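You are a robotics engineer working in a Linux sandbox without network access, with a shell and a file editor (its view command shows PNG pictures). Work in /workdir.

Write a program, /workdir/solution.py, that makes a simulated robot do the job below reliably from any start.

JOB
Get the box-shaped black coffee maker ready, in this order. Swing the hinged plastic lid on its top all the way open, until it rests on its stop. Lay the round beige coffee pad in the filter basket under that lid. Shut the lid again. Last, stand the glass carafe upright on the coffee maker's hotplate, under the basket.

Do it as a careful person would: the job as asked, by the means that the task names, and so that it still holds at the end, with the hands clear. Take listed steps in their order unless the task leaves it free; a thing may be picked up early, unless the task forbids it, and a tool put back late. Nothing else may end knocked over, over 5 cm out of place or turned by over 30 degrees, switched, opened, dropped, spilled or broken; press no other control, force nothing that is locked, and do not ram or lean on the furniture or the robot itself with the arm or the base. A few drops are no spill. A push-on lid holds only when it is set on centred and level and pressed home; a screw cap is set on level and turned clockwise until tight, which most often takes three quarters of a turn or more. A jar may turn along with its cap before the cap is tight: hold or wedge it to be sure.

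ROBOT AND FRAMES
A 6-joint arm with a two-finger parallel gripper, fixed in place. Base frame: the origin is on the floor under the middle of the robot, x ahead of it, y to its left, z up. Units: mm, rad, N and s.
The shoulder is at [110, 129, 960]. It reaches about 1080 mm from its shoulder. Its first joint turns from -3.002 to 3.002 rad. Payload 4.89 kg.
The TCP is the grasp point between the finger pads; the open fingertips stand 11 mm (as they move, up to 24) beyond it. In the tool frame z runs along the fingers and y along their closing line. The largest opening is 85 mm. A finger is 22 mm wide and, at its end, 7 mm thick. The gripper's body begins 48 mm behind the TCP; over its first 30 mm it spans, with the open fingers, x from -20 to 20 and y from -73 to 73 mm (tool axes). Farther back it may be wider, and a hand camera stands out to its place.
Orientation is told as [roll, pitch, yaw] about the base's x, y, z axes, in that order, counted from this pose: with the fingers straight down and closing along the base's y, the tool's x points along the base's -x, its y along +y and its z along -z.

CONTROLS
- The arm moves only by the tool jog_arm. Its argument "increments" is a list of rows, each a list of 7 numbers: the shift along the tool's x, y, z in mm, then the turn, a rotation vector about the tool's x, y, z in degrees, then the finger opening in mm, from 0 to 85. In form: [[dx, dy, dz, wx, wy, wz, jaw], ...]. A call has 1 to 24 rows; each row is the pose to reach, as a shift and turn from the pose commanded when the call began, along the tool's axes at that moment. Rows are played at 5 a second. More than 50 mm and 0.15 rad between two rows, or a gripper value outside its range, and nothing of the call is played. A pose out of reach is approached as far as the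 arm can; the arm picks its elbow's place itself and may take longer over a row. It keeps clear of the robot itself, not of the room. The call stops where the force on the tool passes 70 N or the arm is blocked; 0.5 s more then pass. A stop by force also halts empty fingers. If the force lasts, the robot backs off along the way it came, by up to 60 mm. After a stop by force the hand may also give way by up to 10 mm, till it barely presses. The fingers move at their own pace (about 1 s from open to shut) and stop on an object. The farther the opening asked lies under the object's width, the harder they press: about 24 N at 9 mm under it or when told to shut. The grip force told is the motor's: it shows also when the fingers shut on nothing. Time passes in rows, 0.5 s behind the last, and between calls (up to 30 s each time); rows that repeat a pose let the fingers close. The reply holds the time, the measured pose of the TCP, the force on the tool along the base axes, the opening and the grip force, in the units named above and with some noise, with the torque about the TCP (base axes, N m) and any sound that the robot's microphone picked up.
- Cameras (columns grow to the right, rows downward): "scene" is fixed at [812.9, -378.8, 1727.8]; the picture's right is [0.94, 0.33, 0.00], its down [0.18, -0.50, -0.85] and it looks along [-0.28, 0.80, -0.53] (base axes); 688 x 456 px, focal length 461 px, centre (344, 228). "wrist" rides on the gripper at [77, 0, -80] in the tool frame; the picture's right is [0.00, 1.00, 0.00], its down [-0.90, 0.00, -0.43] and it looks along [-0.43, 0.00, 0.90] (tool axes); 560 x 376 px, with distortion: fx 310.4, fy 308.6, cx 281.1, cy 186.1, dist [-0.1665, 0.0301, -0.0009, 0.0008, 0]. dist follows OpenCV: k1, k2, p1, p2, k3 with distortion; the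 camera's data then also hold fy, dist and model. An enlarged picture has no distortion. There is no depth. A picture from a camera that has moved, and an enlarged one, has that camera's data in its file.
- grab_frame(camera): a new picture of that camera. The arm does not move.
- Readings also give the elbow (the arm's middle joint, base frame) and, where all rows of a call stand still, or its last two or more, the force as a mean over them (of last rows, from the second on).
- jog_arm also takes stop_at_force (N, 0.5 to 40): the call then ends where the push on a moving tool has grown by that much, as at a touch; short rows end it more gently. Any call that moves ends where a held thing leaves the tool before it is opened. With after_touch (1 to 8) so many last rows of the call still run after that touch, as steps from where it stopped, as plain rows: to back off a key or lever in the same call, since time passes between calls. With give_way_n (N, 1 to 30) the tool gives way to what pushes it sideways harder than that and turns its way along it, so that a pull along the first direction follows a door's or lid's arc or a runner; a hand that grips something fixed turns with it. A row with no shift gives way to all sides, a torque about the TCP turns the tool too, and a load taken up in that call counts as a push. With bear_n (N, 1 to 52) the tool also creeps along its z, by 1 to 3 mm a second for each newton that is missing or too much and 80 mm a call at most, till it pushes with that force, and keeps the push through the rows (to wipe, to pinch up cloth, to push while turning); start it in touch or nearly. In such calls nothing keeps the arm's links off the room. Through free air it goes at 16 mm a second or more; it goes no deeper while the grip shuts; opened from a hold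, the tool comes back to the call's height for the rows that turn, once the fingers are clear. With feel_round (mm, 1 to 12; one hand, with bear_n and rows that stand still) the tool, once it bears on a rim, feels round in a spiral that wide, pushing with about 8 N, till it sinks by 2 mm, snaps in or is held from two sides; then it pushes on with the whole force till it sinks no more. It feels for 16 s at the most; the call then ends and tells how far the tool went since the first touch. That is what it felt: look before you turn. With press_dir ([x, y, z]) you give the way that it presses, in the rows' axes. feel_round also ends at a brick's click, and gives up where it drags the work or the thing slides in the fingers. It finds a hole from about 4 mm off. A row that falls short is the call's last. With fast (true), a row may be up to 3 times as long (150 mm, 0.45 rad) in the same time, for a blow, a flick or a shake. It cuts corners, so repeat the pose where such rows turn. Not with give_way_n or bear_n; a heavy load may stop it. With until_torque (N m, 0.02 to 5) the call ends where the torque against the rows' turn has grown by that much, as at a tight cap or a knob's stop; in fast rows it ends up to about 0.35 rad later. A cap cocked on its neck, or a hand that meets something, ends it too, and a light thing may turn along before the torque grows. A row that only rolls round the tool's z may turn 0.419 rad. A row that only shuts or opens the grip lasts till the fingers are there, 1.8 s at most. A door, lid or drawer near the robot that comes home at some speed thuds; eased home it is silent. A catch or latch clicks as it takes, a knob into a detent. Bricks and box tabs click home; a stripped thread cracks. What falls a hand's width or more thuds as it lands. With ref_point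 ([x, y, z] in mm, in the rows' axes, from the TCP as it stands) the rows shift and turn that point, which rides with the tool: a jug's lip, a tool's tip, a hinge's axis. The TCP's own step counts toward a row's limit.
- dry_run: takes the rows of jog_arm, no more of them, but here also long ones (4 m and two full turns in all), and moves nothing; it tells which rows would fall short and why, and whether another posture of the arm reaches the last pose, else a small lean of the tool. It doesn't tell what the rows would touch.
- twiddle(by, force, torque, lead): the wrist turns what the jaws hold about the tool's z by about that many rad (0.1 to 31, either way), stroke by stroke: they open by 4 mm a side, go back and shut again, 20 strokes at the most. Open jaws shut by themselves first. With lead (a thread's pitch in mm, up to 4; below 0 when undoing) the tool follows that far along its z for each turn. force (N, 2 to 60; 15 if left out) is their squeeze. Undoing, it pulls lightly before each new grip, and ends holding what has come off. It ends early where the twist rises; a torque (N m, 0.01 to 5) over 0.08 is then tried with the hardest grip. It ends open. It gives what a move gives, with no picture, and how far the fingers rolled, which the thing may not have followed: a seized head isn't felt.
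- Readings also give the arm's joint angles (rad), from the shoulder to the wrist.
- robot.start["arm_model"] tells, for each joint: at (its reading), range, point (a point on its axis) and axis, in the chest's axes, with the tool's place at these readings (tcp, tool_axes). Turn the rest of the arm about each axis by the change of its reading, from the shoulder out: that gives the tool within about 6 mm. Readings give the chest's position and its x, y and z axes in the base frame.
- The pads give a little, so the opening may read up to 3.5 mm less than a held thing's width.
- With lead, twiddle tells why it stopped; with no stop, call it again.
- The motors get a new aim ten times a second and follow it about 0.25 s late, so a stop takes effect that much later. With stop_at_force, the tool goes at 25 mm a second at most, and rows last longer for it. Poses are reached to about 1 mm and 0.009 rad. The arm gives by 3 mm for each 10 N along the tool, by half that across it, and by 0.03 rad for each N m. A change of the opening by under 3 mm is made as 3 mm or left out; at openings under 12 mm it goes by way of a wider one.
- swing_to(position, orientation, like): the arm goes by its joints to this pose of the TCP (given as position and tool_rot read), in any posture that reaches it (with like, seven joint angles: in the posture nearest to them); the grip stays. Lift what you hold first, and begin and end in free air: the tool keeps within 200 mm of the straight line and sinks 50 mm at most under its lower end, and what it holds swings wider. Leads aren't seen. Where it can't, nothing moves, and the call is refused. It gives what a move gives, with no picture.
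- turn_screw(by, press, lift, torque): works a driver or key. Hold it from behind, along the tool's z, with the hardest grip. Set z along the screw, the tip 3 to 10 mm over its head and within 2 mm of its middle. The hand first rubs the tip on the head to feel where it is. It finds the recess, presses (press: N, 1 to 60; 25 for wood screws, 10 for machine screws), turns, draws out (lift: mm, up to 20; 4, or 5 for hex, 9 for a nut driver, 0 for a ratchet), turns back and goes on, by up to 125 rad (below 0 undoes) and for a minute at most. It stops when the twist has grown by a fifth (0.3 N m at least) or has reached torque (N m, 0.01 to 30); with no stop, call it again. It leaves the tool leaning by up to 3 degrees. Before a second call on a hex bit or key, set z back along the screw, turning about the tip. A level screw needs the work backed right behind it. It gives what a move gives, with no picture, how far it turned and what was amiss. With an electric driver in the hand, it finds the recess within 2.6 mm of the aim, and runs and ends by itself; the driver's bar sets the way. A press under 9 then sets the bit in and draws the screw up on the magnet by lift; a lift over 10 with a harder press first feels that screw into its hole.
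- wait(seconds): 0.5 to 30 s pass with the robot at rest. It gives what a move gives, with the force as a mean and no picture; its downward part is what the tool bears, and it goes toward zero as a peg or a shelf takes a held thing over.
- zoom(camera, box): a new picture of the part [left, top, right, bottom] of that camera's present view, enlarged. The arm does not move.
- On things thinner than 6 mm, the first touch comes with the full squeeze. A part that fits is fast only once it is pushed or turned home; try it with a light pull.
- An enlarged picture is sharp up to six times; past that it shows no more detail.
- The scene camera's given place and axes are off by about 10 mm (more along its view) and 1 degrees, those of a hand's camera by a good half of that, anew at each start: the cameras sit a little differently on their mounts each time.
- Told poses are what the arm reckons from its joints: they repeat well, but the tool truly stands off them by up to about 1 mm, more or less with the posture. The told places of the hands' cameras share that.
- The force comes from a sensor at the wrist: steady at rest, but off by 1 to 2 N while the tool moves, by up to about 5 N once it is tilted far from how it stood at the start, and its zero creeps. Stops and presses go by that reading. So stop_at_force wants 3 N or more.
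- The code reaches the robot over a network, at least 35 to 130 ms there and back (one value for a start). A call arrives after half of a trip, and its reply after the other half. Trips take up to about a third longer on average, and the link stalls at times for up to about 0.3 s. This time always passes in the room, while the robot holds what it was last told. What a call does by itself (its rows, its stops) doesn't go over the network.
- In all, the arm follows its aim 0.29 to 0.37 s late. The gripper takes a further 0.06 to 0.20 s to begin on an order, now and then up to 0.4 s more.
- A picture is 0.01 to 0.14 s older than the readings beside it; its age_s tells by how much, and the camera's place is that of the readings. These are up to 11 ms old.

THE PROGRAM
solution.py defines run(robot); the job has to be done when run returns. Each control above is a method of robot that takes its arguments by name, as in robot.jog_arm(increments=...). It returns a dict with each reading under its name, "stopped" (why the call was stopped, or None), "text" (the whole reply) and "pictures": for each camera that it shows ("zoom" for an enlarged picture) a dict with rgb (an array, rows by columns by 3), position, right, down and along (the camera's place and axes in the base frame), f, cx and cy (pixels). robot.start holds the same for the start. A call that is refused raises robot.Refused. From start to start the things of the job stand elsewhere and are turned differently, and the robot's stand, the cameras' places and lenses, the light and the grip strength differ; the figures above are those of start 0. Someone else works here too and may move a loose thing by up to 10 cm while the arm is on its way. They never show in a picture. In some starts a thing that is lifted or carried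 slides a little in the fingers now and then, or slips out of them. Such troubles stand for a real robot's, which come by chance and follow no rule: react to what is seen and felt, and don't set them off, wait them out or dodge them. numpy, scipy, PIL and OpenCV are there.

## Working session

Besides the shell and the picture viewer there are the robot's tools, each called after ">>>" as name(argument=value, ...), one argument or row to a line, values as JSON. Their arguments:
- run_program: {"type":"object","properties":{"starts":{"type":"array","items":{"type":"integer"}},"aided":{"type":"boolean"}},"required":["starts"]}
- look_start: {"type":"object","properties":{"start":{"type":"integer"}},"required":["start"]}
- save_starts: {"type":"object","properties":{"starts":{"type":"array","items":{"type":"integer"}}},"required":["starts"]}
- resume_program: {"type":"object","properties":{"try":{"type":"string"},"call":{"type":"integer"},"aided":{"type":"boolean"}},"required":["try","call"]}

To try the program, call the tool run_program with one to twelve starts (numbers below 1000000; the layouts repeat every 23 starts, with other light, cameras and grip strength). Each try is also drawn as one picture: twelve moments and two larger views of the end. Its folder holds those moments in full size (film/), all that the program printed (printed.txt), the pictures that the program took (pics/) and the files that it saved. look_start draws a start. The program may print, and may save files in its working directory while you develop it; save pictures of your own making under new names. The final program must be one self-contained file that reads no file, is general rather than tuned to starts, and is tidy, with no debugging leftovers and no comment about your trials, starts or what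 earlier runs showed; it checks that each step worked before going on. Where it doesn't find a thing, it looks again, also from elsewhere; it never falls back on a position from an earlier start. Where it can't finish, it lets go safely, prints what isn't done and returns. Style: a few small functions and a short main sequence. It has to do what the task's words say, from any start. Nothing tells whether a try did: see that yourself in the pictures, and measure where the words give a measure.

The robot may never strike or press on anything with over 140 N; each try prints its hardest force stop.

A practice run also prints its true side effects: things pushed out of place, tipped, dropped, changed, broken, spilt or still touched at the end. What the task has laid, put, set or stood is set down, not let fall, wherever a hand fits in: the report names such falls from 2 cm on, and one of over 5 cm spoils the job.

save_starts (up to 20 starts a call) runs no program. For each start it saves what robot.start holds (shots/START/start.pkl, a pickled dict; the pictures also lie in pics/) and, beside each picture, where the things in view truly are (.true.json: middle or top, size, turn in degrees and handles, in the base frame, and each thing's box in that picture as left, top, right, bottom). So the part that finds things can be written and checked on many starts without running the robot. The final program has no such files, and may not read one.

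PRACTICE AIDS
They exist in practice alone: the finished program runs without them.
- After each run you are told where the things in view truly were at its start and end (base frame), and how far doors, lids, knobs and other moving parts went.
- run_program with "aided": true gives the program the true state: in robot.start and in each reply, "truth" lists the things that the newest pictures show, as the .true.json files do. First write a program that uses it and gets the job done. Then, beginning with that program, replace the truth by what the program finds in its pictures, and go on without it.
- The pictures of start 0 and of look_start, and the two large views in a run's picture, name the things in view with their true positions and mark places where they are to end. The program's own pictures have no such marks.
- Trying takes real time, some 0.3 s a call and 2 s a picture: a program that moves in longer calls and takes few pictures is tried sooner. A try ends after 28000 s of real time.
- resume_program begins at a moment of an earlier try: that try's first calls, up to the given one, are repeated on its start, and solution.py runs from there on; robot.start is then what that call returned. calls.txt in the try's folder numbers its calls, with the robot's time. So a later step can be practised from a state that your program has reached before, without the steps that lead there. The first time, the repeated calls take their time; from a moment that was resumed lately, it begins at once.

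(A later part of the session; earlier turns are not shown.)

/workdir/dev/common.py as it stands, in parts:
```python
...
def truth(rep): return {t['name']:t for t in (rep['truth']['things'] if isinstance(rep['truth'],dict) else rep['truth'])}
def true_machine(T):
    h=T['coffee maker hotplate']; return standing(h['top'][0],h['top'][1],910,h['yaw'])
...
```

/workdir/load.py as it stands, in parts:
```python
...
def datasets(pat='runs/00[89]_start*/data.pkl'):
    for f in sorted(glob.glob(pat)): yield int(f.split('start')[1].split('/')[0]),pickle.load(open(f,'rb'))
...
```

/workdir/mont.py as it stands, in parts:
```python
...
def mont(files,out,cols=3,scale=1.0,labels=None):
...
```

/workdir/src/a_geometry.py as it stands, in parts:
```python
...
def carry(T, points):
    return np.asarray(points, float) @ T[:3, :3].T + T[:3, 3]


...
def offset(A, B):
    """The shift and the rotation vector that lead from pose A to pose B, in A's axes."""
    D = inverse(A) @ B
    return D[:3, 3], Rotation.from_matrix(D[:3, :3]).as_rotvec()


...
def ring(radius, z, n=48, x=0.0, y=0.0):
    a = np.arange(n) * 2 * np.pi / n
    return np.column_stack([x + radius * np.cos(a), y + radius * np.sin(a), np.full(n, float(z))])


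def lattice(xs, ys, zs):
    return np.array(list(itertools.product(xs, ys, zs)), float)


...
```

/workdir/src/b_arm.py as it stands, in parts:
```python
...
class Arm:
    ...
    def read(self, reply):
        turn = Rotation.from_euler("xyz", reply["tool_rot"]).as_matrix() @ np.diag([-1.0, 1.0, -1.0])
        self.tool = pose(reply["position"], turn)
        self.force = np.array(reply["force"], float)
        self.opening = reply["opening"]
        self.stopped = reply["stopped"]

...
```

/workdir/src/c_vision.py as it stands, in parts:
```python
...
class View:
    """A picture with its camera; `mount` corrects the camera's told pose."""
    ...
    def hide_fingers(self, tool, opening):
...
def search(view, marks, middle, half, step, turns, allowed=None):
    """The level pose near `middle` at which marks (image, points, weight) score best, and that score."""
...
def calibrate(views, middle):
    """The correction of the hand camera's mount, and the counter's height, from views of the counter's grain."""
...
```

```bash
cd /workdir; ls; ls src dev runs | head -80; cat src/a_geometry.py; cat src/b_arm.py
```

```text
ba.npy
ba.py
dev
geo.py
load.py
mont.py
pics
runs
shots
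show.py
solution.py
src
start0
t.py
v
dev:
common.py
e1.py
e2.py
e3.py
e4.py
e5.py
g1.py
kin.py
lib0.py

runs:
003_start0
004_start0
005_start0
006_start0
007_start0
008_start1
008_start15
009_start12
009_start17
009_start2
009_start20
009_start22
009_start3
009_start4
009_start6

src:
a_geometry.py
b_arm.py
c_vision.py
"""Get the coffee maker ready: open its lid, lay the pad in, shut the lid, stand the carafe on the hotplate.

Lengths are in mm and poses are 4 x 4 matrices. The coffee maker's frame has its origin on the counter under the
middle of the hotplate, x to its right and y to its back. The carafe's frame has its origin in the middle of its
foot and x towards its handle.
"""
import itertools

import cv2
import numpy as np
from scipy.optimize import least_squares
from scipy.spatial.transform import Rotation

UP = np.array([0.0, 0.0, 1.0])


class Trouble(Exception):
    """A step did not work."""


# ---------------------------------------------------------------- geometry

def unit(v):
    return v / np.linalg.norm(v, axis=-1, keepdims=True)


def pose(position=(0, 0, 0), turn=(0, 0, 0)):
    """A pose from a position and a rotation, given as a matrix or as a rotation vector."""
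    T = np.eye(4)
    T[:3, :3] = turn if np.ndim(turn) == 2 else Rotation.from_rotvec(np.array(turn, float)).as_matrix()
    T[:3, 3] = position
    return T


def standing(x, y, z, degrees=0.0):
    return pose((x, y, z), (0, 0, np.radians(degrees)))


def inverse(T):
    return np.linalg.inv(T)


def carry(T, points):
    return np.asarray(points, float) @ T[:3, :3].T + T[:3, 3]


def heading(v):
    return np.degrees(np.arctan2(v[1], v[0]))


def wrap(degrees):
    return (degrees + 180) % 360 - 180


def offset(A, B):
    """The shift and the rotation vector that lead from pose A to pose B, in A's axes."""
    D = inverse(A) @ B
    return D[:3, 3], Rotation.from_matrix(D[:3, :3]).as_rotvec()


def apart(A, B):
    return tuple(np.linalg.norm(part) for part in offset(A, B))


def line(corners, step=40.0, turn_step=0.12):
    """Poses along straight lines through the corners, without the first one."""
    poses = []
    for A, B in zip(corners, corners[1:]):
        shift, turn = offset(A, B)
        n = int(max(np.linalg.norm(shift) / step, np.linalg.norm(turn) / turn_step)) + 1
        poses += [A @ pose(shift * k / n, turn * k / n) for k in range(1, n + 1)]
    return poses


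def hand_pose(point, azimuth, pitch, roll=0.0):
    """The hand pointing along an azimuth and pitched down. Unrolled, it closes level, with its camera below."""
    return pose(point, Rotation.from_euler("ZYZ", [azimuth, 90 + pitch, roll], degrees=True).as_matrix())


def raised(T, height):
    return pose((0, 0, height)) @ T


def drawn_back(T, distance):
    return T @ pose((0, 0, -distance))


def ring(radius, z, n=48, x=0.0, y=0.0):
    a = np.arange(n) * 2 * np.pi / n
    return np.column_stack([x + radius * np.cos(a), y + radius * np.sin(a), np.full(n, float(z))])


def lattice(xs, ys, zs):
    return np.array(list(itertools.product(xs, ys, zs)), float)


def rounded(corners, radius):
    """Points on the convex body that reaches `radius` beyond the corners."""
    ball = np.vstack([ring(np.cos(a), np.sin(a), 12) for a in np.radians([-90, -60, -30, 0, 30, 60, 90])])
    return (np.asarray(corners, float)[:, None] + radius * ball).reshape(-1, 3)


# ---------------------------------------------------------------- the arm and the room

SHOULDER = np.array([60.0, 0.0, 960.0])
UPPER_ARM, FOREARM, SIDESTEP, WRIST, HAND = 425.0, 392.0, 134.0, 100.0, 242.0
JOINT_RANGE = np.array([[-2.8, -1.5, 0.25, -1.0, 0.3, -2.95], [2.8, 1.85, 2.7, 4.6, 2.8, 2.95]])
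CAMERA_MOUNT = pose((77, 0, -80), Rotation.from_euler("YZ", [-25.5, 90], degrees=True).as_matrix())
HAND_BALLS = np.array([[0, 0, -85, 42], [0, 0, -125, 42], [0, 0, -165, 45], [0, 0, -205, 45], [0, 0, -242, 55],
                       [83, 0, -93, 26], [55, 0, -112, 18], [-50, 0, -92, 28], [0, 48, -58, 26], [0, -48, -58, 26]])
JAW_OPEN = 85.0


def fingertip(opening):
    """How far the fingertips stand beyond the TCP at an opening."""
    return np.sqrt(57.15 ** 2 - (opening / 2 - 5) ** 2) - 32.4


def joints_for(poses):
    """The joint angles, with elbow and wrist up, for a list of tool poses; the elbow is straight if out of reach."""
    T = np.asarray(poses).reshape(-1, 4, 4)
    x, y, z = T[:, :3, 0], T[:, :3, 1], T[:, :3, 2]
    centre = T[:, :3, 3] - HAND * z - SHOULDER
    q1 = np.arctan2(centre[:, 1], centre[:, 0]) - np.arcsin(np.minimum(SIDESTEP / np.hypot(*centre[:, :2].T), 1))
    out = np.column_stack([np.cos(q1), np.sin(q1), 0 * q1])
    side = np.cross(UP, out)
    axis = unit(np.cross(z, side))
    a, b = ((centre - WRIST * axis) * out).sum(1), (centre - WRIST * axis)[:, 2]
    q3 = np.arccos(np.clip((a * a + b * b - UPPER_ARM ** 2 - FOREARM ** 2) / (2 * UPPER_ARM * FOREARM), -1, 1))
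    q2 = np.arctan2(a, b) - np.arctan2(FOREARM * np.sin(q3), UPPER_ARM + FOREARM * np.cos(q3))
    q4 = (q2 + q3 + np.arctan2(axis[:, 2], (axis * out).sum(1)) + 1.3) % (2 * np.pi) - 1.3
    q6 = np.arctan2((axis * y).sum(1), -(axis * x).sum(1))
    return np.column_stack([q1, q2, q3, q4, np.arccos((z * side).sum(1)), q6])


def links_at(joints):
    """The tool poses, and balls (x, y, z, radius) that wrap the arm and the hand, for rows of joint angles."""
    q1, q2, q3, q4, q5, q6 = joints.T[:, :, None]
    out = np.hstack([np.cos(q1), np.sin(q1), 0 * q1])
    side = np.cross(UP, out)
    elbow = SHOULDER + UPPER_ARM * (out * np.sin(q2) + UP * np.cos(q2))
    wrist = elbow + FOREARM * (out * np.sin(q2 + q3) + UP * np.cos(q2 + q3))
    axis = out * np.cos(q2 + q3 - q4) - UP * np.sin(q2 + q3 - q4)
    z = side * np.cos(q5) - np.cross(axis, side) * np.sin(q5)
    x = -axis * np.cos(q6) - np.cross(z, axis) * np.sin(q6)
    T = np.tile(np.eye(4), (len(joints), 1, 1))
    T[:, :3] = np.stack([x, np.cross(z, x), z, wrist + SIDESTEP * side + WRIST * axis + HAND * z], axis=2)
    middles = [SHOULDER + (elbow - SHOULDER) * k + SIDESTEP * side for k in np.linspace(0, 1, 6)]
    middles += [elbow + (wrist - elbow) * k for k in np.linspace(0, 1, 7)] + [wrist + SIDESTEP * side]
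    middles += [T[:, :3] @ np.append(ball[:3], 1) for ball in HAND_BALLS]
    radii = np.array([70, 55, 55, 55, 55, 70, 65, 48, 45, 45, 45, 45, 55, 58, *HAND_BALLS[:, 3]], float)
    return T, np.dstack([np.stack(middles, axis=1), np.tile(radii, (len(joints), 1))])


def block(frame, xs, ys, zs):
    """A box as (pose of its middle, half sizes)."""
    limits = np.array([xs, ys, zs], float)
    return frame @ pose(limits.mean(1)), (limits[:, 1] - limits[:, 0]) / 2


def furniture(machine):
    """The counters, walls, cupboards and appliances round the coffee maker."""
    return [block(machine, (-290, 870), (-155, 440), (-910, 0)),
            block(machine, (250, 870), (-2000, 440), (-910, 0)),
            block(machine, (850, 1000), (-2000, 440), (0, 1500)),
            block(machine, (-290, 870), (330, 600), (0, 1500)),
            block(machine, (-255, 275), (119, 440), (424, 1500)),
            block(machine @ standing(270, 101, 0, -45), (0, 390), (-35, 400), (424, 1500)),
            block(machine, (520, 870), (-685, -170), (455, 1500)),
            block(machine @ standing(520, 150, 0, -62), (0, 280), (-15, 260), (0, 205)),
            block(machine, (170, 340), (150, 380), (0, 215)),
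            block(machine, (-315, -85), (-105, 90), (0, 250))]


def gap(balls, blocks):
    """For each row of balls, the least distance to the blocks."""
    least = np.full(len(balls), np.inf)
    for middle, half in blocks:
        beyond = np.abs(carry(inverse(middle), balls[..., :3])) - half
        distance = np.linalg.norm(np.maximum(beyond, 0), axis=-1) + np.minimum(beyond.max(-1), 0)
        least = np.minimum(least, (distance - balls[..., 3]).min(1))
    return least


def clearance(joints, blocks, load=None):
    """For each row of joint angles, how far the arm (and a load of balls in the tool frame) keeps off things."""
    T, balls = links_at(joints)
    own = np.linalg.norm(balls[:, :10, None, :3] - balls[:, None, 14:, :3], axis=-1)
    own = (own - balls[:, :10, None, 3] - balls[:, None, 14:, 3]).min((1, 2))
    if load is not None:
        middles = np.einsum("nij,kj->nki", T[:, :3, :3], load[:, :3]) + T[:, None, :3, 3]
        balls = np.hstack([balls, np.dstack([middles, np.tile(load[:, 3], (len(T), 1))])])
    inside = ((joints >= JOINT_RANGE[0]) & (joints <= JOINT_RANGE[1])).all(1)
    return np.where(inside, np.minimum(gap(balls, blocks), own + 15), -np.inf)


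def passable(poses, blocks, margin=12.0):
    """Whether the arm can follow these poses without a jump and keep its distance."""
    joints = joints_for(poses)
    return (np.abs(np.diff(joints, axis=0)) < 0.6).all() and clearance(joints, blocks).min() >= margin


def joint_route(start, goal, blocks, load, margin=35.0):
    """Joint angles that lead from start to goal, directly or by the shortest clear detour."""
    def leg(a, b):
        return np.linspace(a, b, int(np.abs(b - a).max() / 0.04) + 2)

    def clear(route):
        room = clearance(route, blocks, load)
        travelled = np.append(0, np.cumsum(np.abs(np.diff(route[:, :5], axis=0)).max(1)))
        needed = np.minimum(room[0] - 2 + 60 * travelled, room[-1] - 2 + 60 * (travelled[-1] - travelled))
        return np.isfinite(room).all() and (room >= np.minimum(needed, margin)).all()

    start = np.clip(start, *JOINT_RANGE)
    if clear(leg(start, goal)):
        return leg(start, goal)
    rng = np.random.default_rng(0)
    spread = rng.uniform(0.05, 0.6, (3000, 1))
    vias = start + (goal - start) * rng.random((3000, 1)) + rng.normal(size=(3000, 6)) * spread
    vias = vias[clearance(vias, blocks, load) >= margin]
    for via in sorted(vias, key=lambda v: np.linalg.norm(v - start) + np.linalg.norm(v - goal))[:600]:
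        route = np.vstack([leg(start, via), leg(via, goal)[1:]])
        if clear(route):
            return route
    raise Trouble("there is no clear way for the arm")


class Arm:
    """Moves the tool to poses in the base frame and keeps the latest readings."""

    def __init__(self, robot):
        self.robot = robot
        self.jaw = JAW_OPEN
        self.read(robot.start)

    def read(self, reply):
        turn = Rotation.from_euler("xyz", reply["tool_rot"]).as_matrix() @ np.diag([-1.0, 1.0, -1.0])
        self.tool = pose(reply["position"], turn)
        self.force = np.array(reply["force"], float)
        self.opening = reply["opening"]
        self.stopped = reply["stopped"]

    def play(self, poses, **options):
        rows = []
        for T in poses:
            shift, turn = offset(self.tool, T)
            rows.append([*shift.tolist(), *np.degrees(turn).tolist(), float(self.jaw)])
        self.read(self.robot.jog_arm(increments=rows, **options))

    def follow(self, corners, step=40.0, touch=None):
        """Go through the corners in straight lines. Tells whether something stopped the tool on the way."""
        options = {"stop_at_force": touch} if touch else {}
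        ahead = line([self.tool, *corners], step, min(0.12, step / 200))
        while ahead:
            lead_in = line([self.tool, ahead[0]], 48.0, 0.14)
            count = max(25 - len(lead_in), 1)
            self.play((lead_in + ahead[1:count])[:24], **options)
            ahead = ahead[count:]
            if self.stopped:
                return True
        return False

    def move(self, *corners, step=40.0, touch=None):
        """Go through the corners, on a way that should be free."""
        if self.follow(corners, step, touch):
            raise Trouble("the arm was stopped on its way")
        distance, angle = apart(self.tool, corners[-1])
        if distance > 8 or angle > 0.08:
            raise Trouble("the arm fell short")

    def travel(self, goal, blocks):
        """Go to a pose through free air, round the blocks."""
        fingers = np.array([[0, side * (self.jaw / 2 + 4), z, 14] for side in (-1, 1) for z in (8, -20)])
        poses = links_at(joint_route(joints_for(self.tool)[0], joints_for(goal)[0], blocks, fingers))[0]
        corners = [self.tool]
        for T, following in zip(poses, poses[1:]):
            distance, angle = apart(corners[-1], following)
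            if distance > 39 or angle > 0.115:
                corners.append(T)
        self.move(*corners[1:], goal)

    def set_jaw(self, opening):
        self.jaw = float(np.clip(opening, 0, JAW_OPEN))
        self.play([self.tool] * 4)
```

```bash
cd /workdir; cat src/c_vision.py; cat load.py; cat dev/common.py; cat dev/g1.py; cat mont.py
```

```text
# ---------------------------------------------------------------- pictures

class View:
    """A picture with its camera; `mount` corrects the camera's told pose."""

    def __init__(self, picture, mount=np.eye(4)):
        self.rgb = np.asarray(picture["rgb"], np.float32)
        axes = np.column_stack([picture["right"], picture["down"], picture["along"]])
        self.told = pose(picture["position"], Rotation.from_matrix(axes).as_matrix())
        self.camera = self.told @ mount
        self.focal = np.array([picture["f"], picture.get("fy") or picture["f"]])
        self.centre = np.array([picture["cx"], picture["cy"]]) - 0.5
        self.lens = np.array(picture["dist"] if "dist" in picture else np.zeros(5), float)
        self.light = np.log(self.rgb.mean(2) + 8)
        self.hidden = np.zeros(self.light.shape, np.uint8)

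    def project(self, points):
        seen = (points - self.camera[:3, 3]) @ self.camera[:3, :3]
        x, y = np.moveaxis(seen[..., :2] / np.maximum(seen[..., 2:], 1.0), -1, 0)
        k1, k2, p1, p2, k3 = self.lens
        r2 = x * x + y * y
        scale = 1 + r2 * (k1 + r2 * (k2 + r2 * k3)) + 2 * p1 * y + 2 * p2 * x
        pixels = np.stack([x * scale + p2 * r2, y * scale + p1 * r2], axis=-1) * self.focal + self.centre
        return np.clip(pixels, -9999, 9999)

    def sample(self, image, pixels):
        """The image's values at a 2-D array of pixels; NaN where nothing is seen."""
        image = np.where(self.hidden, np.nan, image).astype(np.float32)
        return cv2.remap(image, pixels.astype(np.float32), None, cv2.INTER_LINEAR, borderValue=np.nan)

    def hull(self, points):
        """The indices of the points that form the outline of a convex body."""
        return cv2.convexHull(self.project(points).astype(np.float32), returnPoints=False)[:, 0]

    def cover(self, points):
        """A mask of the pixels that a convex body covers."""
        outline = np.round(self.project(points[self.hull(points)]) * 8).astype(np.int32)
        return cv2.fillConvexPoly(np.zeros_like(self.hidden), outline, 1, shift=3)

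    def hide_fingers(self, tool, opening):
        tip = fingertip(opening)
        for side in (-1, 1):
            inner = opening / 2 - 2
            pad = lattice((-13, 13), (side * inner, side * (inner + 14)), (tip + 2, tip - 42))
            knuckle = lattice((-21, 21), (side * (inner - 6), side * 78), (tip - 38, -75))
            self.hidden |= self.cover(carry(tool, pad)) | self.cover(carry(tool, knuckle))


def floor_grid(middle, half, step):
    """A square grid of level points round a point."""
    steps = np.arange(-half, half + step / 2, step)
    x, y = np.meshgrid(steps, steps)
    return np.dstack([x, y, 0 * x]) + middle


def search(view, marks, middle, half, step, turns, allowed=None):
    """The level pose near `middle` at which marks (image, points, weight) score best, and that score."""
    border = int(max(np.hypot(*points[:, :2].T).max() for _, points, _ in marks) / step) + 1
    wide = floor_grid(middle, half + border * step, step)
    places = wide[border:-border, border:-border]
    size = len(places)
    scores = np.zeros((len(turns), size, size), np.float32)
    for image, points, weight in marks:
        for z in np.unique(points[:, 2]):
            layer = np.nan_to_num(view.sample(image, view.project(wide + z * UP))) * (weight / len(points))
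            for score, turn in zip(scores, turns):
                shifts = carry(standing(0, 0, 0, turn), points[points[:, 2] == z])[:, :2] / step
                for i, j in np.round(shifts).astype(int) + border:
                    score += layer[j:j + size, i:i + size]
    if allowed is not None:
        scores[:, ~allowed(places)] = -np.inf
    k, j, i = np.unravel_index(scores.argmax(), scores.shape)
    return standing(*places[j, i], turns[k]), float(scores.max())


def outline(view, parts, spacing=5.0):
    """Points on the visible outline of a set of convex parts, with their outward directions in the picture."""
    points, normals = [], []
    for part in parts:
        corners = part[view.hull(part)]
        pixels = view.project(corners)
        for a, b, along in zip(corners, np.roll(corners, -1, 0), np.roll(pixels, -1, 0) - pixels):
            n = int(min(np.linalg.norm(along), 1000) / spacing + 0.7)
            points += [a + (b - a) * (k + 0.5) / n for k in range(n)]
            normals += [(along[1], -along[0])] * n
    points, normals = np.reshape(points, (-1, 3)), unit(np.reshape(normals, (-1, 2)))
    if not len(points):
        return points, normals
    covered = np.max([view.cover(part) for part in parts], axis=0)
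    free = view.sample(covered, (view.project(points) + 3 * normals)[None])[0] == 0
    return points[free], normals[free]


def edges(view, image, points, normals, reach):
    """How far along each normal the image steps up most clearly, and by how much."""
    steps = np.arange(-reach - 3, reach + 4)
    across = view.project(points)[:, None] + steps[:, None] * normals[:, None]
    along = normals[:, None, ::-1] * (1, -1)
    profile = np.mean([view.sample(image, across + k * along) for k in (-2, -1, 0, 1, 2)], axis=0)
    rise = np.nan_to_num(profile[:, 3:-1] + profile[:, 4:] - profile[:, 1:-3] - profile[:, :-4]) / 2
    best = (np.minimum(rise[:, 1:-1], 0.4 + 0.2 * rise[:, 1:-1]) * (1 - 0.4 * (steps[3:-3] / reach) ** 2)).argmax(1)
    before, peak, after = (rise[np.arange(len(rise)), best + k] for k in range(3))
    fraction = np.clip((after - before) / np.maximum(2 * (2 * peak - before - after), 1e-6), -0.5, 0.5)
    return best - reach + fraction, peak


def fit(views, image_of, parts, start, freedom, reaches=(12, 8, 5, 3, 2)):
    """Fit the outline of a body, darker inside than out, to the views.

    `freedom` tells how far it may be off along and about its own axes. Gives its pose and the share of the outline
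    that lies on an edge.
    """
    free = np.flatnonzero(freedom)
    spread = np.array(freedom, float)[free]

    def placed(x):
        change = np.zeros(6)
        change[free] = x * spread
        return start @ pose(change[:3], change[3:])

    def misfit(x):
        T = placed(x)
        return np.concatenate([((view.project(carry(T, own)) - target) * normals).sum(1)
                               for view, own, target, normals in matches] + [x])

    x, share = np.zeros(len(free)), 0.0
    images = [image_of(view) for view in views]
    for reach in reaches:
        T, matches, count = placed(x), [], 0
        for view, image in zip(views, images):
            points, normals = outline(view, [carry(T, part) for part in parts])
            count += len(points)
            if len(points):
                depth = np.linalg.norm(T[:3, 3] - view.camera[:3, 3])
                shift, strength = edges(view, image, points, normals, int(reach * view.focal[0] / depth) + 2)
                keep = strength > 0.1
                target = view.project(points) + shift[:, None] * normals
                matches.append((view, carry(inverse(T), points[keep]), target[keep], normals[keep]))
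        if count < 20:
            return T, 0.0
        result = least_squares(misfit, x, loss="cauchy", f_scale=max(reach / 3, 1.0))
        x, share = result.x, (np.abs(result.fun[:-len(x)]) < 1.5).sum() / count
    return placed(x), share


def calibrate(views, middle):
    """The correction of the hand camera's mount, and the counter's height, from views of the counter's grain."""
    def on_counter(view, seen, x):
        camera = view.told @ pose(x[:3], x[3:6] / 500)
        rays = seen @ camera[:3, :3].T
        return camera[:2, 3] + rays[:, :2] * ((middle[2] + x[6] - camera[2, 3]) / rays[:, 2:])

    def misfit(x):
        return np.concatenate([(on_counter(a, seen_a, x) - on_counter(b, seen_b, x)).ravel()
                               for a, b, seen_a, seen_b in matches] + [x / 20])

    x = np.zeros(7)
    for reach in (45, 12, 5):
        grid = floor_grid(middle + x[6] * UP, 260, 1.0)
        grains, matches = [], []
        for view in views:
            view.camera = view.told @ pose(x[:3], x[3:6] / 500)
            top_view = view.sample(view.light, view.project(grid))
            grains.append(cv2.GaussianBlur(top_view, None, 0.7) - cv2.GaussianBlur(top_view, None, 3))
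        for (a, grain_a), (b, grain_b) in itertools.combinations(zip(views, grains), 2):
            here, there = matching_patches(grain_a, np.nan_to_num(grain_b), reach)
            if len(here):
                seen = [carry(inverse(view.camera), grid[0, 0] + np.column_stack([places, np.zeros(len(places))]))
                        for view, places in ((a, here), (b, there))]
                matches.append((a, b, *seen))
        result = least_squares(misfit, x, loss="soft_l1" if reach > 20 else "cauchy", f_scale=0.5)
        x = result.x
    if len(matches) < len(views) or (np.abs(result.fun) < 1).sum() < 200:
        raise Trouble("the hand camera could not be calibrated")
    return pose(x[:3], x[3:6] / 500), middle[2] + x[6]


def matching_patches(first, second, reach, half=20):
    """The middles (column, row) of patches of the first image, and where each is found again in the second."""
    here, there = [], []
    places = range(half + reach, len(first) - half - reach - 1, 36)
    for i, j in itertools.product(places, places):
        patch = first[j - half:j + half + 1, i - half:i + half + 1]
        if np.isnan(patch).any():
            continue
        wide = half + reach
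        fits = cv2.matchTemplate(second[j - wide:j + wide + 1, i - wide:i + wide + 1], patch, cv2.TM_CCOEFF_NORMED)
        v, u = np.unravel_index(fits.argmax(), fits.shape)
        others = cv2.circle(fits.copy(), (int(u), int(v)), 3, 0, -1)
        if fits[v, u] > max(0.25, 1.4 * others.max()) and 0 < min(u, v) and max(u, v) < 2 * reach:
            fine = [(c - a) / (2 * (2 * b - a - c)) for a, b, c in (fits[v, u - 1:u + 2], fits[v - 1:v + 2, u])]
            here.append((i, j))
            there.append((i + u - reach + fine[0], j + v - reach + fine[1]))
    return np.array(here), np.array(there)


import glob,time
for f in sorted(glob.glob('src/*.py')): exec(open(f).read())
exec(open('dev/common.py').read())
from mont import mont
def datasets(pat='runs/00[89]_start*/data.pkl'):
    for f in sorted(glob.glob(pat)): yield int(f.split('start')[1].split('/')[0]),pickle.load(open(f,'rb'))
def paint(view,parts=(),pts=None,sc=1,g=.7):
    im=(255*(view.rgb[...,::-1]/255)**g).astype(np.uint8).copy(); im[view.hidden>0]//=2
    im=cv2.resize(im,None,fx=sc,fy=sc,interpolation=cv2.INTER_CUBIC)
    if len(parts): pts=outline(view,parts)[0]
    if pts is not None:
        for u in (view.project(pts)+.5)*sc-.5: cv2.circle(im,tuple(np.round(u).astype(int).tolist()),1 if sc>1 else 0,(0,255,255),-1)
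    return im
import pickle
np.set_printoptions(suppress=True,precision=1,linewidth=200)
def truth(rep): return {t['name']:t for t in (rep['truth']['things'] if isinstance(rep['truth'],dict) else rep['truth'])}
def true_machine(T):
    h=T['coffee maker hotplate']; return standing(h['top'][0],h['top'][1],910,h['yaw'])
def true_carafe(T):
    c=T['coffee carafe']; return standing(c['centre'][0],c['centre'][1],c['foot_top_z'][0],c['yaw'])@pose((-23.5,0,0))
def eye_pose(target, distance, azimuth, pitch, roll=0.0):
    camera = drawn_back(hand_pose(target, azimuth, pitch, roll), distance) @ standing(0, 0, 0, 90)
    return camera @ inverse(CAMERA_MOUNT)
def run(robot):
    arm=Arm(robot); T=truth(robot.start); M=true_machine(T); C=true_carafe(T); P=np.array(T['coffee pad']['centre'])
    blocks=furniture(M)+[block(M,(-75,75),(-90,142),(0,248)),block(C,(-55,102),(-55,55),(0,112))]
    data=dict(truth=T,pics={})
    def shot(name,target,dist,az,pitch,roll=0,zoom=None):
        for dp in (0,-10,-20,-30):
            G=eye_pose(target,dist,az,pitch+dp,roll)
            if clearance(joints_for(G),blocks)[0]>30: break
        else: print(name,'unreachable'); return
        try: arm.travel(G,blocks)
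        except Trouble as e: print(name,e,arm.stopped,joints_for(G)*57.3,joints_for(arm.tool)*57.3); return
        r=robot.grab_frame(camera='wrist'); data['pics'][name]=(r['pictures']['wrist'],arm.tool,truth(r))
        if zoom: r=robot.zoom(camera='wrist',box=zoom); data['pics'][name+'z']=(r['pictures']['zoom'],arm.tool,truth(r))
        if dp: print(name,'dp',dp)
    m=heading(M[:3,0])
    shot('m0',carry(M,(0,20,170)),480,m+90,40,zoom=[140,70,420,258])
    S=carry(M,(380,-330,0)); az=heading(S-SHOULDER)
    for k,(da,pitch,roll) in enumerate([(0,65,0),(-45,55,-35),(45,55,35),(0,40,0),(0,65,80),(0,65,-80)]): shot(f'k{k}',S,340,az+da,pitch,roll)
    az=heading(P-SHOULDER); shot('p0',P,330,az,60,zoom=[190,125,370,246])
    c=carry(C,(0,0,70)); az=heading(c-SHOULDER); shot('c0',c,330,az,55,zoom=[140,92,420,280]); shot('c1',c,260,az+20,40,zoom=[140,92,420,280])
    shot('m1',carry(M,(0,20,170)),380,m+90,35,zoom=[140,50,420,290])
    shot('m2',carry(M,(0,20,150)),400,m+125,15,zoom=[140,50,420,290])
    shot('m3',carry(M,(0,0,150)),380,m+90,5,zoom=[140,50,420,290])
    pickle.dump(data,open('data.pkl','wb'))
import cv2,sys,numpy as np
def mont(files,out,cols=3,scale=1.0,labels=None):
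    ims=[cv2.imread(f) if isinstance(f,str) else f for f in files]
    h=max(i.shape[0] for i in ims);w=max(i.shape[1] for i in ims)
    rows=(len(ims)+cols-1)//cols
    M=np.zeros((rows*h,cols*w,3),np.uint8)
    for k,i in enumerate(ims):
        i=i.copy()
        if labels: cv2.putText(i,str(labels[k]),(5,22),0,0.7,(0,255,255),2)
        M[(k//cols)*h:(k//cols)*h+i.shape[0],(k%cols)*w:(k%cols)*w+i.shape[1]]=i
    if scale!=1: M=cv2.resize(M,None,fx=scale,fy=scale,interpolation=cv2.INTER_AREA if scale<1 else cv2.INTER_CUBIC)
    cv2.imwrite(out,M)
if __name__=='__main__':
    out=sys.argv[1];cols=int(sys.argv[2]);sc=float(sys.argv[3]);fs=sys.argv[4:]
    mont(fs,out,cols,sc,[f.split('/')[-1][:-4] for f in fs])
```

```bash
cd /workdir; cat > t.py <<'EOF'
exec(open('load.py').read())
cal={}
for s,d in datasets():
    M=true_machine(d['truth'])
    vs=[]
    for k,(p,tool,T) in d['pics'].items():
        if k[0]=='k':
            v=View(p); v.hide_fingers(tool,85); vs.append(v)
    t=time.time()
    try:
        m,h=calibrate(vs,carry(M,(380,-330,0))+(0,0,8))
        cal[s]=m
        print(s,len(vs),m[:3,3],np.degrees(offset(np.eye(4),m)[1]).round(2).tolist(),round(h,2),round(time.time()-t,1))
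    except Trouble as e: print(s,e)
pickle.dump(cal,open('cal.pkl','wb'))
EOF
python3 t.py
```

```text
1 6 [-1.8 -3.1 37.4] [0.17, 0.05, 0.74] 910.32 1.5
15 6 [-1.8 -1.5 14.9] [0.32, -0.01, 0.19] 909.87 1.6
12 6 [  1.6  -0.  135.6] [-0.91, 0.01, -0.23] 909.91 0.9
17 6 [ 1.9  4.  24.2] [0.15, 0.01, -0.22] 909.97 1.5
2 6 [-1.5 -0.1 32.7] [0.26, -0.11, 0.0] 910.16 1.4
20 6 [ 0.2 -1.5 27.2] [-0.48, 0.43, -0.26] 909.35 1.4
22 6 [ -1.8  -0.5 111.5] [0.03, -0.13, 0.19] 908.92 1.1
3 6 [ 5.5 -3.5 38.2] [-0.16, -0.12, 0.24] 909.99 1.4
4 6 [  1.4   1.  -65.9] [0.02, -0.17, 0.44] 910.57 1.7
6 6 [ 5.7 -3.7 15.8] [0.05, -0.78, 0.86] 909.12 1.5
```

```bash
cd /workdir; ls shots/0/pics; python3 - <<'EOF'
from mont import mont
import glob
fs=[glob.glob(f'shots/{s}/pics/*scene.png')[0] for s in range(23)]
mont(fs,'v/a.png',5,0.55,list(range(23)))
EOF
python3 - <<'EOF'
import pickle,numpy as np
for s in (0,1,2,13,30):
    d=pickle.load(open(f'/workdir/shots/{s}/start.pkl','rb'))
    print(list(d.keys())); print(d.get('chest position'),d.get('chest_position'), d['arm_model'] if s<2 else '')
EOF
```

```text
000_scene.json
000_scene.png
000_scene.true.json
000_wrist.json
000_wrist.png
000_wrist.true.json
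['stopped', 'text', 'clock', 'position', 'tool_rot', 'force', 'ft_torque', 'opening', 'finger_force', 'joint angles', 'elbow', 'chest position', 'chest axes', 'pictures', 'arm_model']
[0.0, -0.1, 959.9] None {'at': [-0.37088, -0.00942, 0.0, 0.55484, 0.54559, 1.5708, -0.37228], 'range': [[-2.96706, 2.96706], [-1.65806, 1.95477], [0.0, 0.0], [0.03491, 2.86234], [-1.15192, 4.76475], [-2.96706, 2.96706], [-3.05433, 3.05433]], 'point': [[60.0, 0.0, 0.0], [110.0, 128.6, 0.0], [110.0, 128.6, 0.0], [58.8, 8.0, 425.0], [248.4, -65.7, 760.1], [294.4, 52.6, 760.1], [387.6, 16.4, 660.1]], 'axis': [[0.0, 0.0, 1.0], [0.3624, 0.932, 0.0], [0.0, 0.0, 0.0], [0.3624, 0.932, 0.0], [-0.3624, -0.932, 0.0], [-0.932, 0.3624, -0.0002], [0.0001, -0.0001, -1.0]], 'slides': [False, False, False, False, False, False, False], 'tcp': [387.6, 16.4, 518.1], 'tool_axes': [[-1.0, -0.0015, -0.0001], [-0.0015, 1.0, -0.0001], [0.0001, -0.0001, -1.0]]}
['stopped', 'text', 'clock', 'position', 'tool_rot', 'force', 'ft_torque', 'opening', 'finger_force', 'joint angles', 'elbow', 'chest position', 'chest axes', 'pictures', 'arm_model']
[-0.0, -0.1, 959.9] None {'at': [0.62186, 0.05568, 0.0, 0.48799, 0.54315, 1.57115, 0.62169], 'range': [[-2.96706, 2.96706], [-1.65806, 1.95477], [0.0, 0.0], [0.03491, 2.86234], [-1.15192, 4.76475], [-2.96706, 2.96706], [-3.05433, 3.05433]], 'point': [[60.0, 0.0, 0.0], [-20.4, 112.2, 0.0], [-20.4, 112.2, 0.0], [75.2, 19.5, 424.3], [240.0, 137.6, 759.8], [166.0, 240.8, 759.8], [247.2, 299.0, 659.8]], 'axis': [[0.0, 0.0, 1.0], [-0.5826, 0.8128, 0.0], [0.0, 0.0, 0.0], [-0.5826, 0.8128, 0.0], [0.5826, -0.8128, 0.0], [-0.8128, -0.5826, 0.0005], [-0.0002, -0.0005, -1.0]], 'slides': [False, False, False, False, False, False, False], 'tcp': [247.2, 299.0, 517.7], 'tool_axes': [[-1.0, -0.0003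, 0.0002], [-0.0003, 1.0, -0.0005], [-0.0002, -0.0005, -1.0]]}
['stopped', 'text', 'clock', 'position', 'tool_rot', 'force', 'ft_torque', 'opening', 'finger_force', 'joint angles', 'elbow', 'chest position', 'chest axes', 'pictures', 'arm_model']
[-0.0, 0.1, 959.9] None 
['stopped', 'text', 'clock', 'position', 'tool_rot', 'force', 'ft_torque', 'opening', 'finger_force', 'joint angles', 'elbow', 'chest position', 'chest axes', 'pictures', 'arm_model']
[0.1, 0.2, 959.9] None 
['stopped', 'text', 'clock', 'position', 'tool_rot', 'force', 'ft_torque', 'opening', 'finger_force', 'joint angles', 'elbow', 'chest position', 'chest axes', 'pictures', 'arm_model']
[0.1, -0.1, 960.1] None 
```

View /workdir/v/a.png

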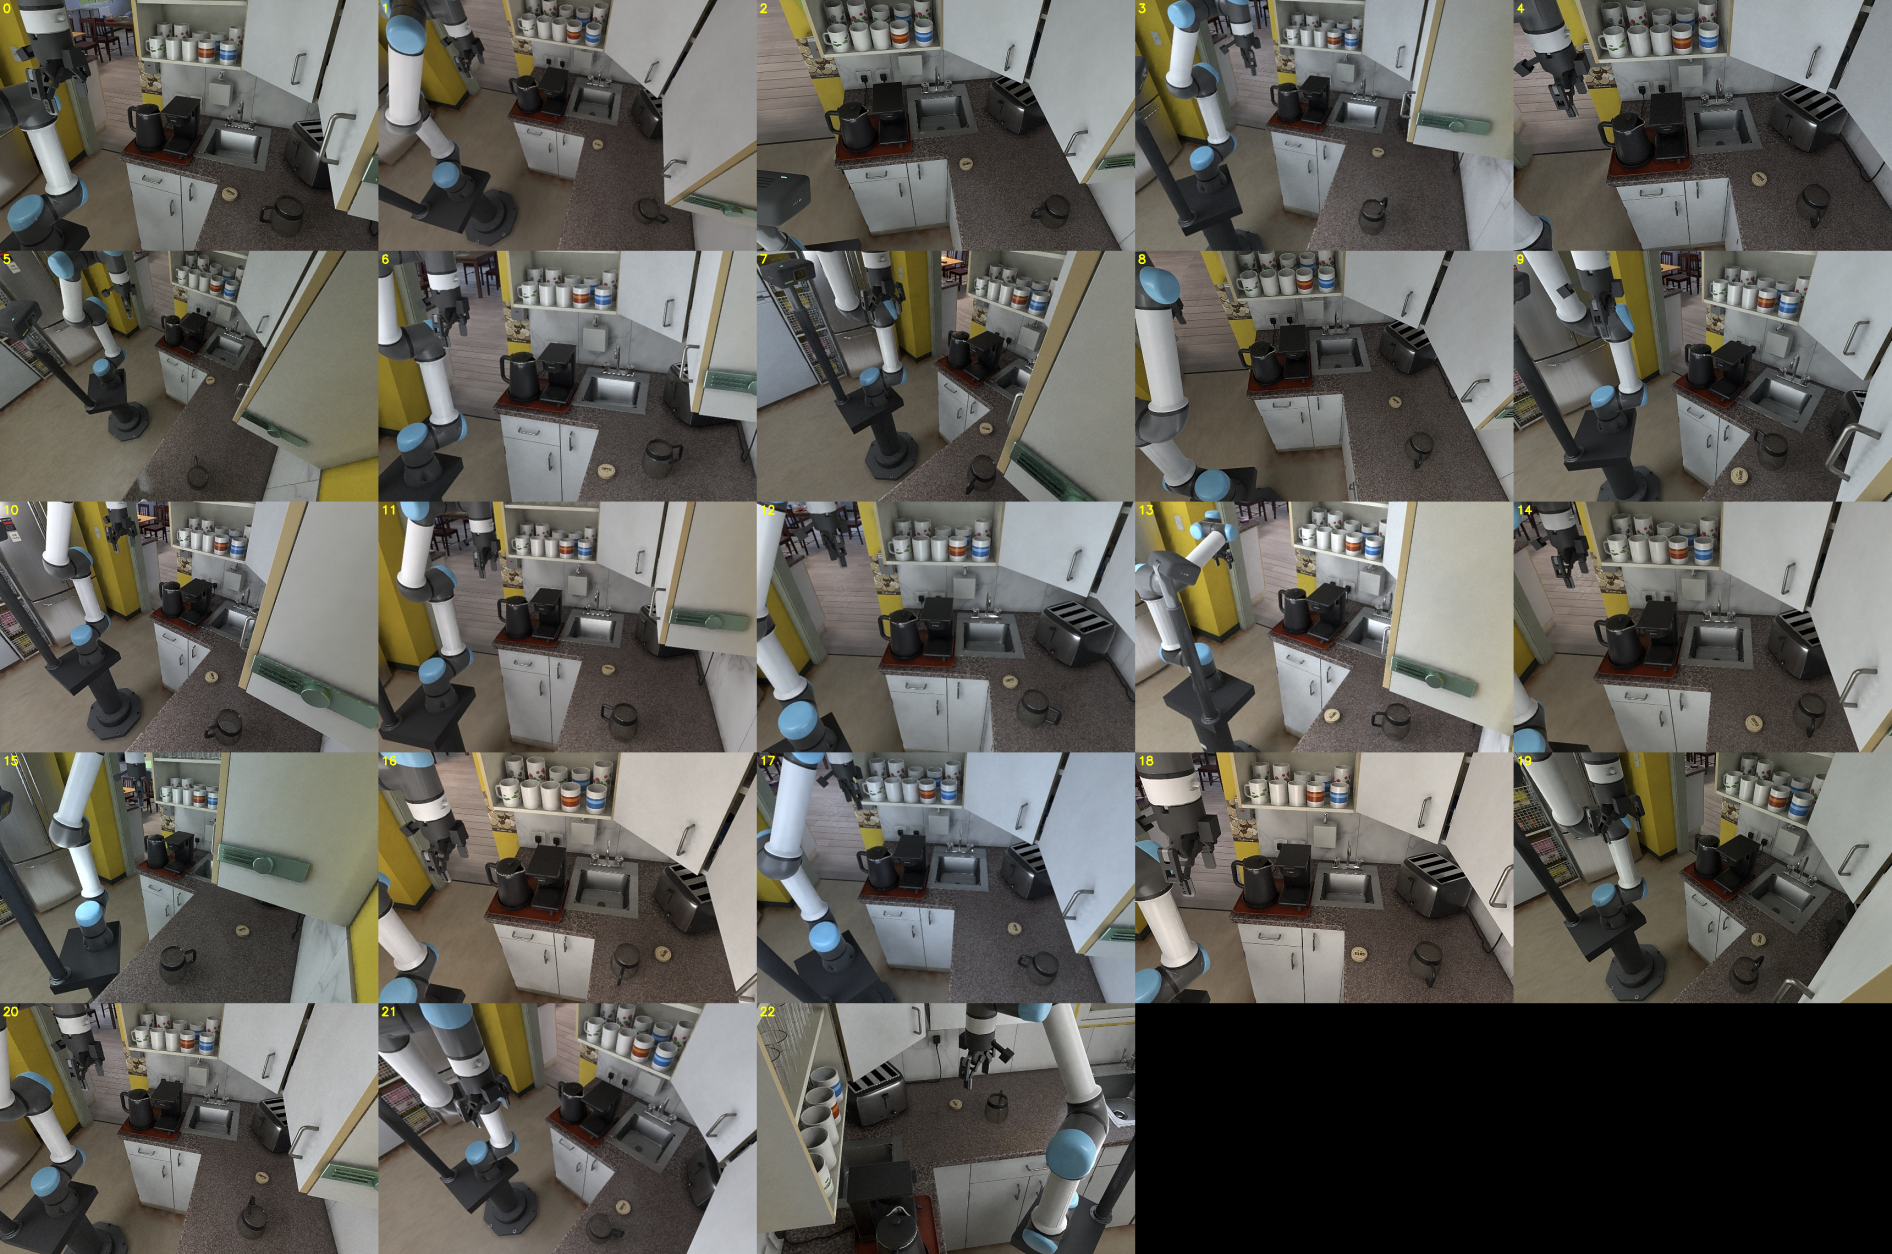

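```bash
cd /workdir; cat > src/d_things.py <<'EOF'
# ---------------------------------------------------------------- what the things look like

COUNTER_HEIGHT = 910.0


def darkness(view):
    return np.clip((np.median(view.light) - view.light - 0.45) / 0.3, -1, 1)


def redness(view):
    red, green, blue = np.moveaxis(cv2.GaussianBlur(view.rgb, None, 1), -1, 0)
    return np.clip(((red - green) / (red + green + 16) - 0.15) / 0.1, -1, 1)


def machine_marks(view):
    """The black coffee maker beside the black kettle, both on the red tray."""
    body = np.vstack([lattice((-55, 0, 55), (-50, 0, 60, 125), (240,)), lattice((-55, 55), (85, 125), (100, 170)),
                      lattice((-60, 0, 60), (-55, 0, 60), (30,))])
    kettle = np.vstack([ring(50, z, 8, -170, -5) for z in (100, 170)])
    tray = np.vstack([lattice(range(-260, 81, 20), (-100,), (8,)), lattice((-265, 85), range(-80, 1, 20), (8,))])
    around = np.vstack([lattice((130, 160), range(-50, 151, 40), (0,)), lattice(range(-260, 81, 40), (-145,), (0,))])
    dark = darkness(view)
    return [(dark, body, 1.0), (dark, kettle, 0.5), (redness(view), tray, 1.0), (dark, around, -0.5)]
EOF
cat >> load.py <<'EOF'
import json
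def shots(rng=range(40)):
    for s in rng:
        d=pickle.load(open(f'shots/{s}/start.pkl','rb'))
        T=json.load(open(f'shots/{s}/pics/000_scene.true.json'))
        yield s,d,truth({'truth':T})
EOF
cat > t.py <<'EOF'
exec(open('load.py').read())
for s,d,T in shots():
    v=View(d['pictures']['scene']); t=time.time()
    E,sc=search(v,machine_marks(v),np.array([60,0,910.]),1000,14,range(0,360,10))
    try: M=true_machine(T)
    except KeyError: print(s,list(T)); continue
    a,b=offset(M,E); print(s,a[:2],np.degrees(b[2]).round(),round(sc,2),round(time.time()-t,1))
EOF
python3 t.py
```

```text
0 [ 12. -22.] 0.0 2.21 0.0
1 [-10.   6.] 0.0 2.26 0.0
2 [-22. -32.] -0.0 2.25 0.0
3 [16.3 34.6] 5.0 2.17 0.0
4 [ -4. -20.] 0.0 2.71 0.0
5 [-53.  -14.8] 5.0 2.08 0.0
6 [10. -6.] 0.0 2.01 0.0
7 [-44.   0.] 0.0 2.01 0.0
8 [26. -8.] 0.0 2.27 0.0
9 [-13.4  26.2] 5.0 2.1 0.0
10 [-10.   0.] 0.0 2.17 0.0
11 [  4. -34.] 0.0 2.08 0.0
12 [16.3  6.4] 5.0 2.29 0.0
13 [ -8. -10.] -0.0 2.1 0.0
14 [ -2. -48.] 0.0 2.07 0.0
15 [-0.   4.2] 5.0 1.85 0.0
16 [ 18. -28.] 0.0 2.16 0.0
17 [-2.8  7.1] 5.0 2.27 0.0
18 [-24.   0.] 0.0 2.31 0.0
19 [-44.  14.] 0.0 2.4 0.0
20 [-38.   0.] 0.0 2.21 0.0
21 [-16. -14.] 0.0 2.17 0.0
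22 [-79.2   5.7] -75.0 1.76 0.0
23 [-30. -36.] 0.0 2.3 0.0
24 [-38.  20.] 10.0 2.15 0.0
25 [ 6. 10.] -0.0 2.17 0.0
26 [-3.5 -4.9] 5.0 2.15 0.0
27 [ 10. -34.] 0.0 2.33 0.0
28 [  6.4 -14.8] 5.0 2.09 0.0
29 [ -4. -20.] 0.0 2.35 0.0
30 [-16. -28.] 0.0 2.15 0.0
31 [ -2. -22.] 0.0 2.21 0.0
32 [-3.5 16.3] 5.0 2.3 0.0
33 [-38. -14.] 0.0 2.36 0.0
34 [-10. -20.] 0.0 2.27 0.0
35 [ 6.4 -3.5] 5.0 2.31 0.0
36 [ 20. -24.] -0.0 2.44 0.0
37 [-72.  22.] 0.0 2.09 0.0
38 [ 19.8 -15.6] -5.0 1.78 0.0
39 [-10. -42.] 0.0 2.48 0.0
```

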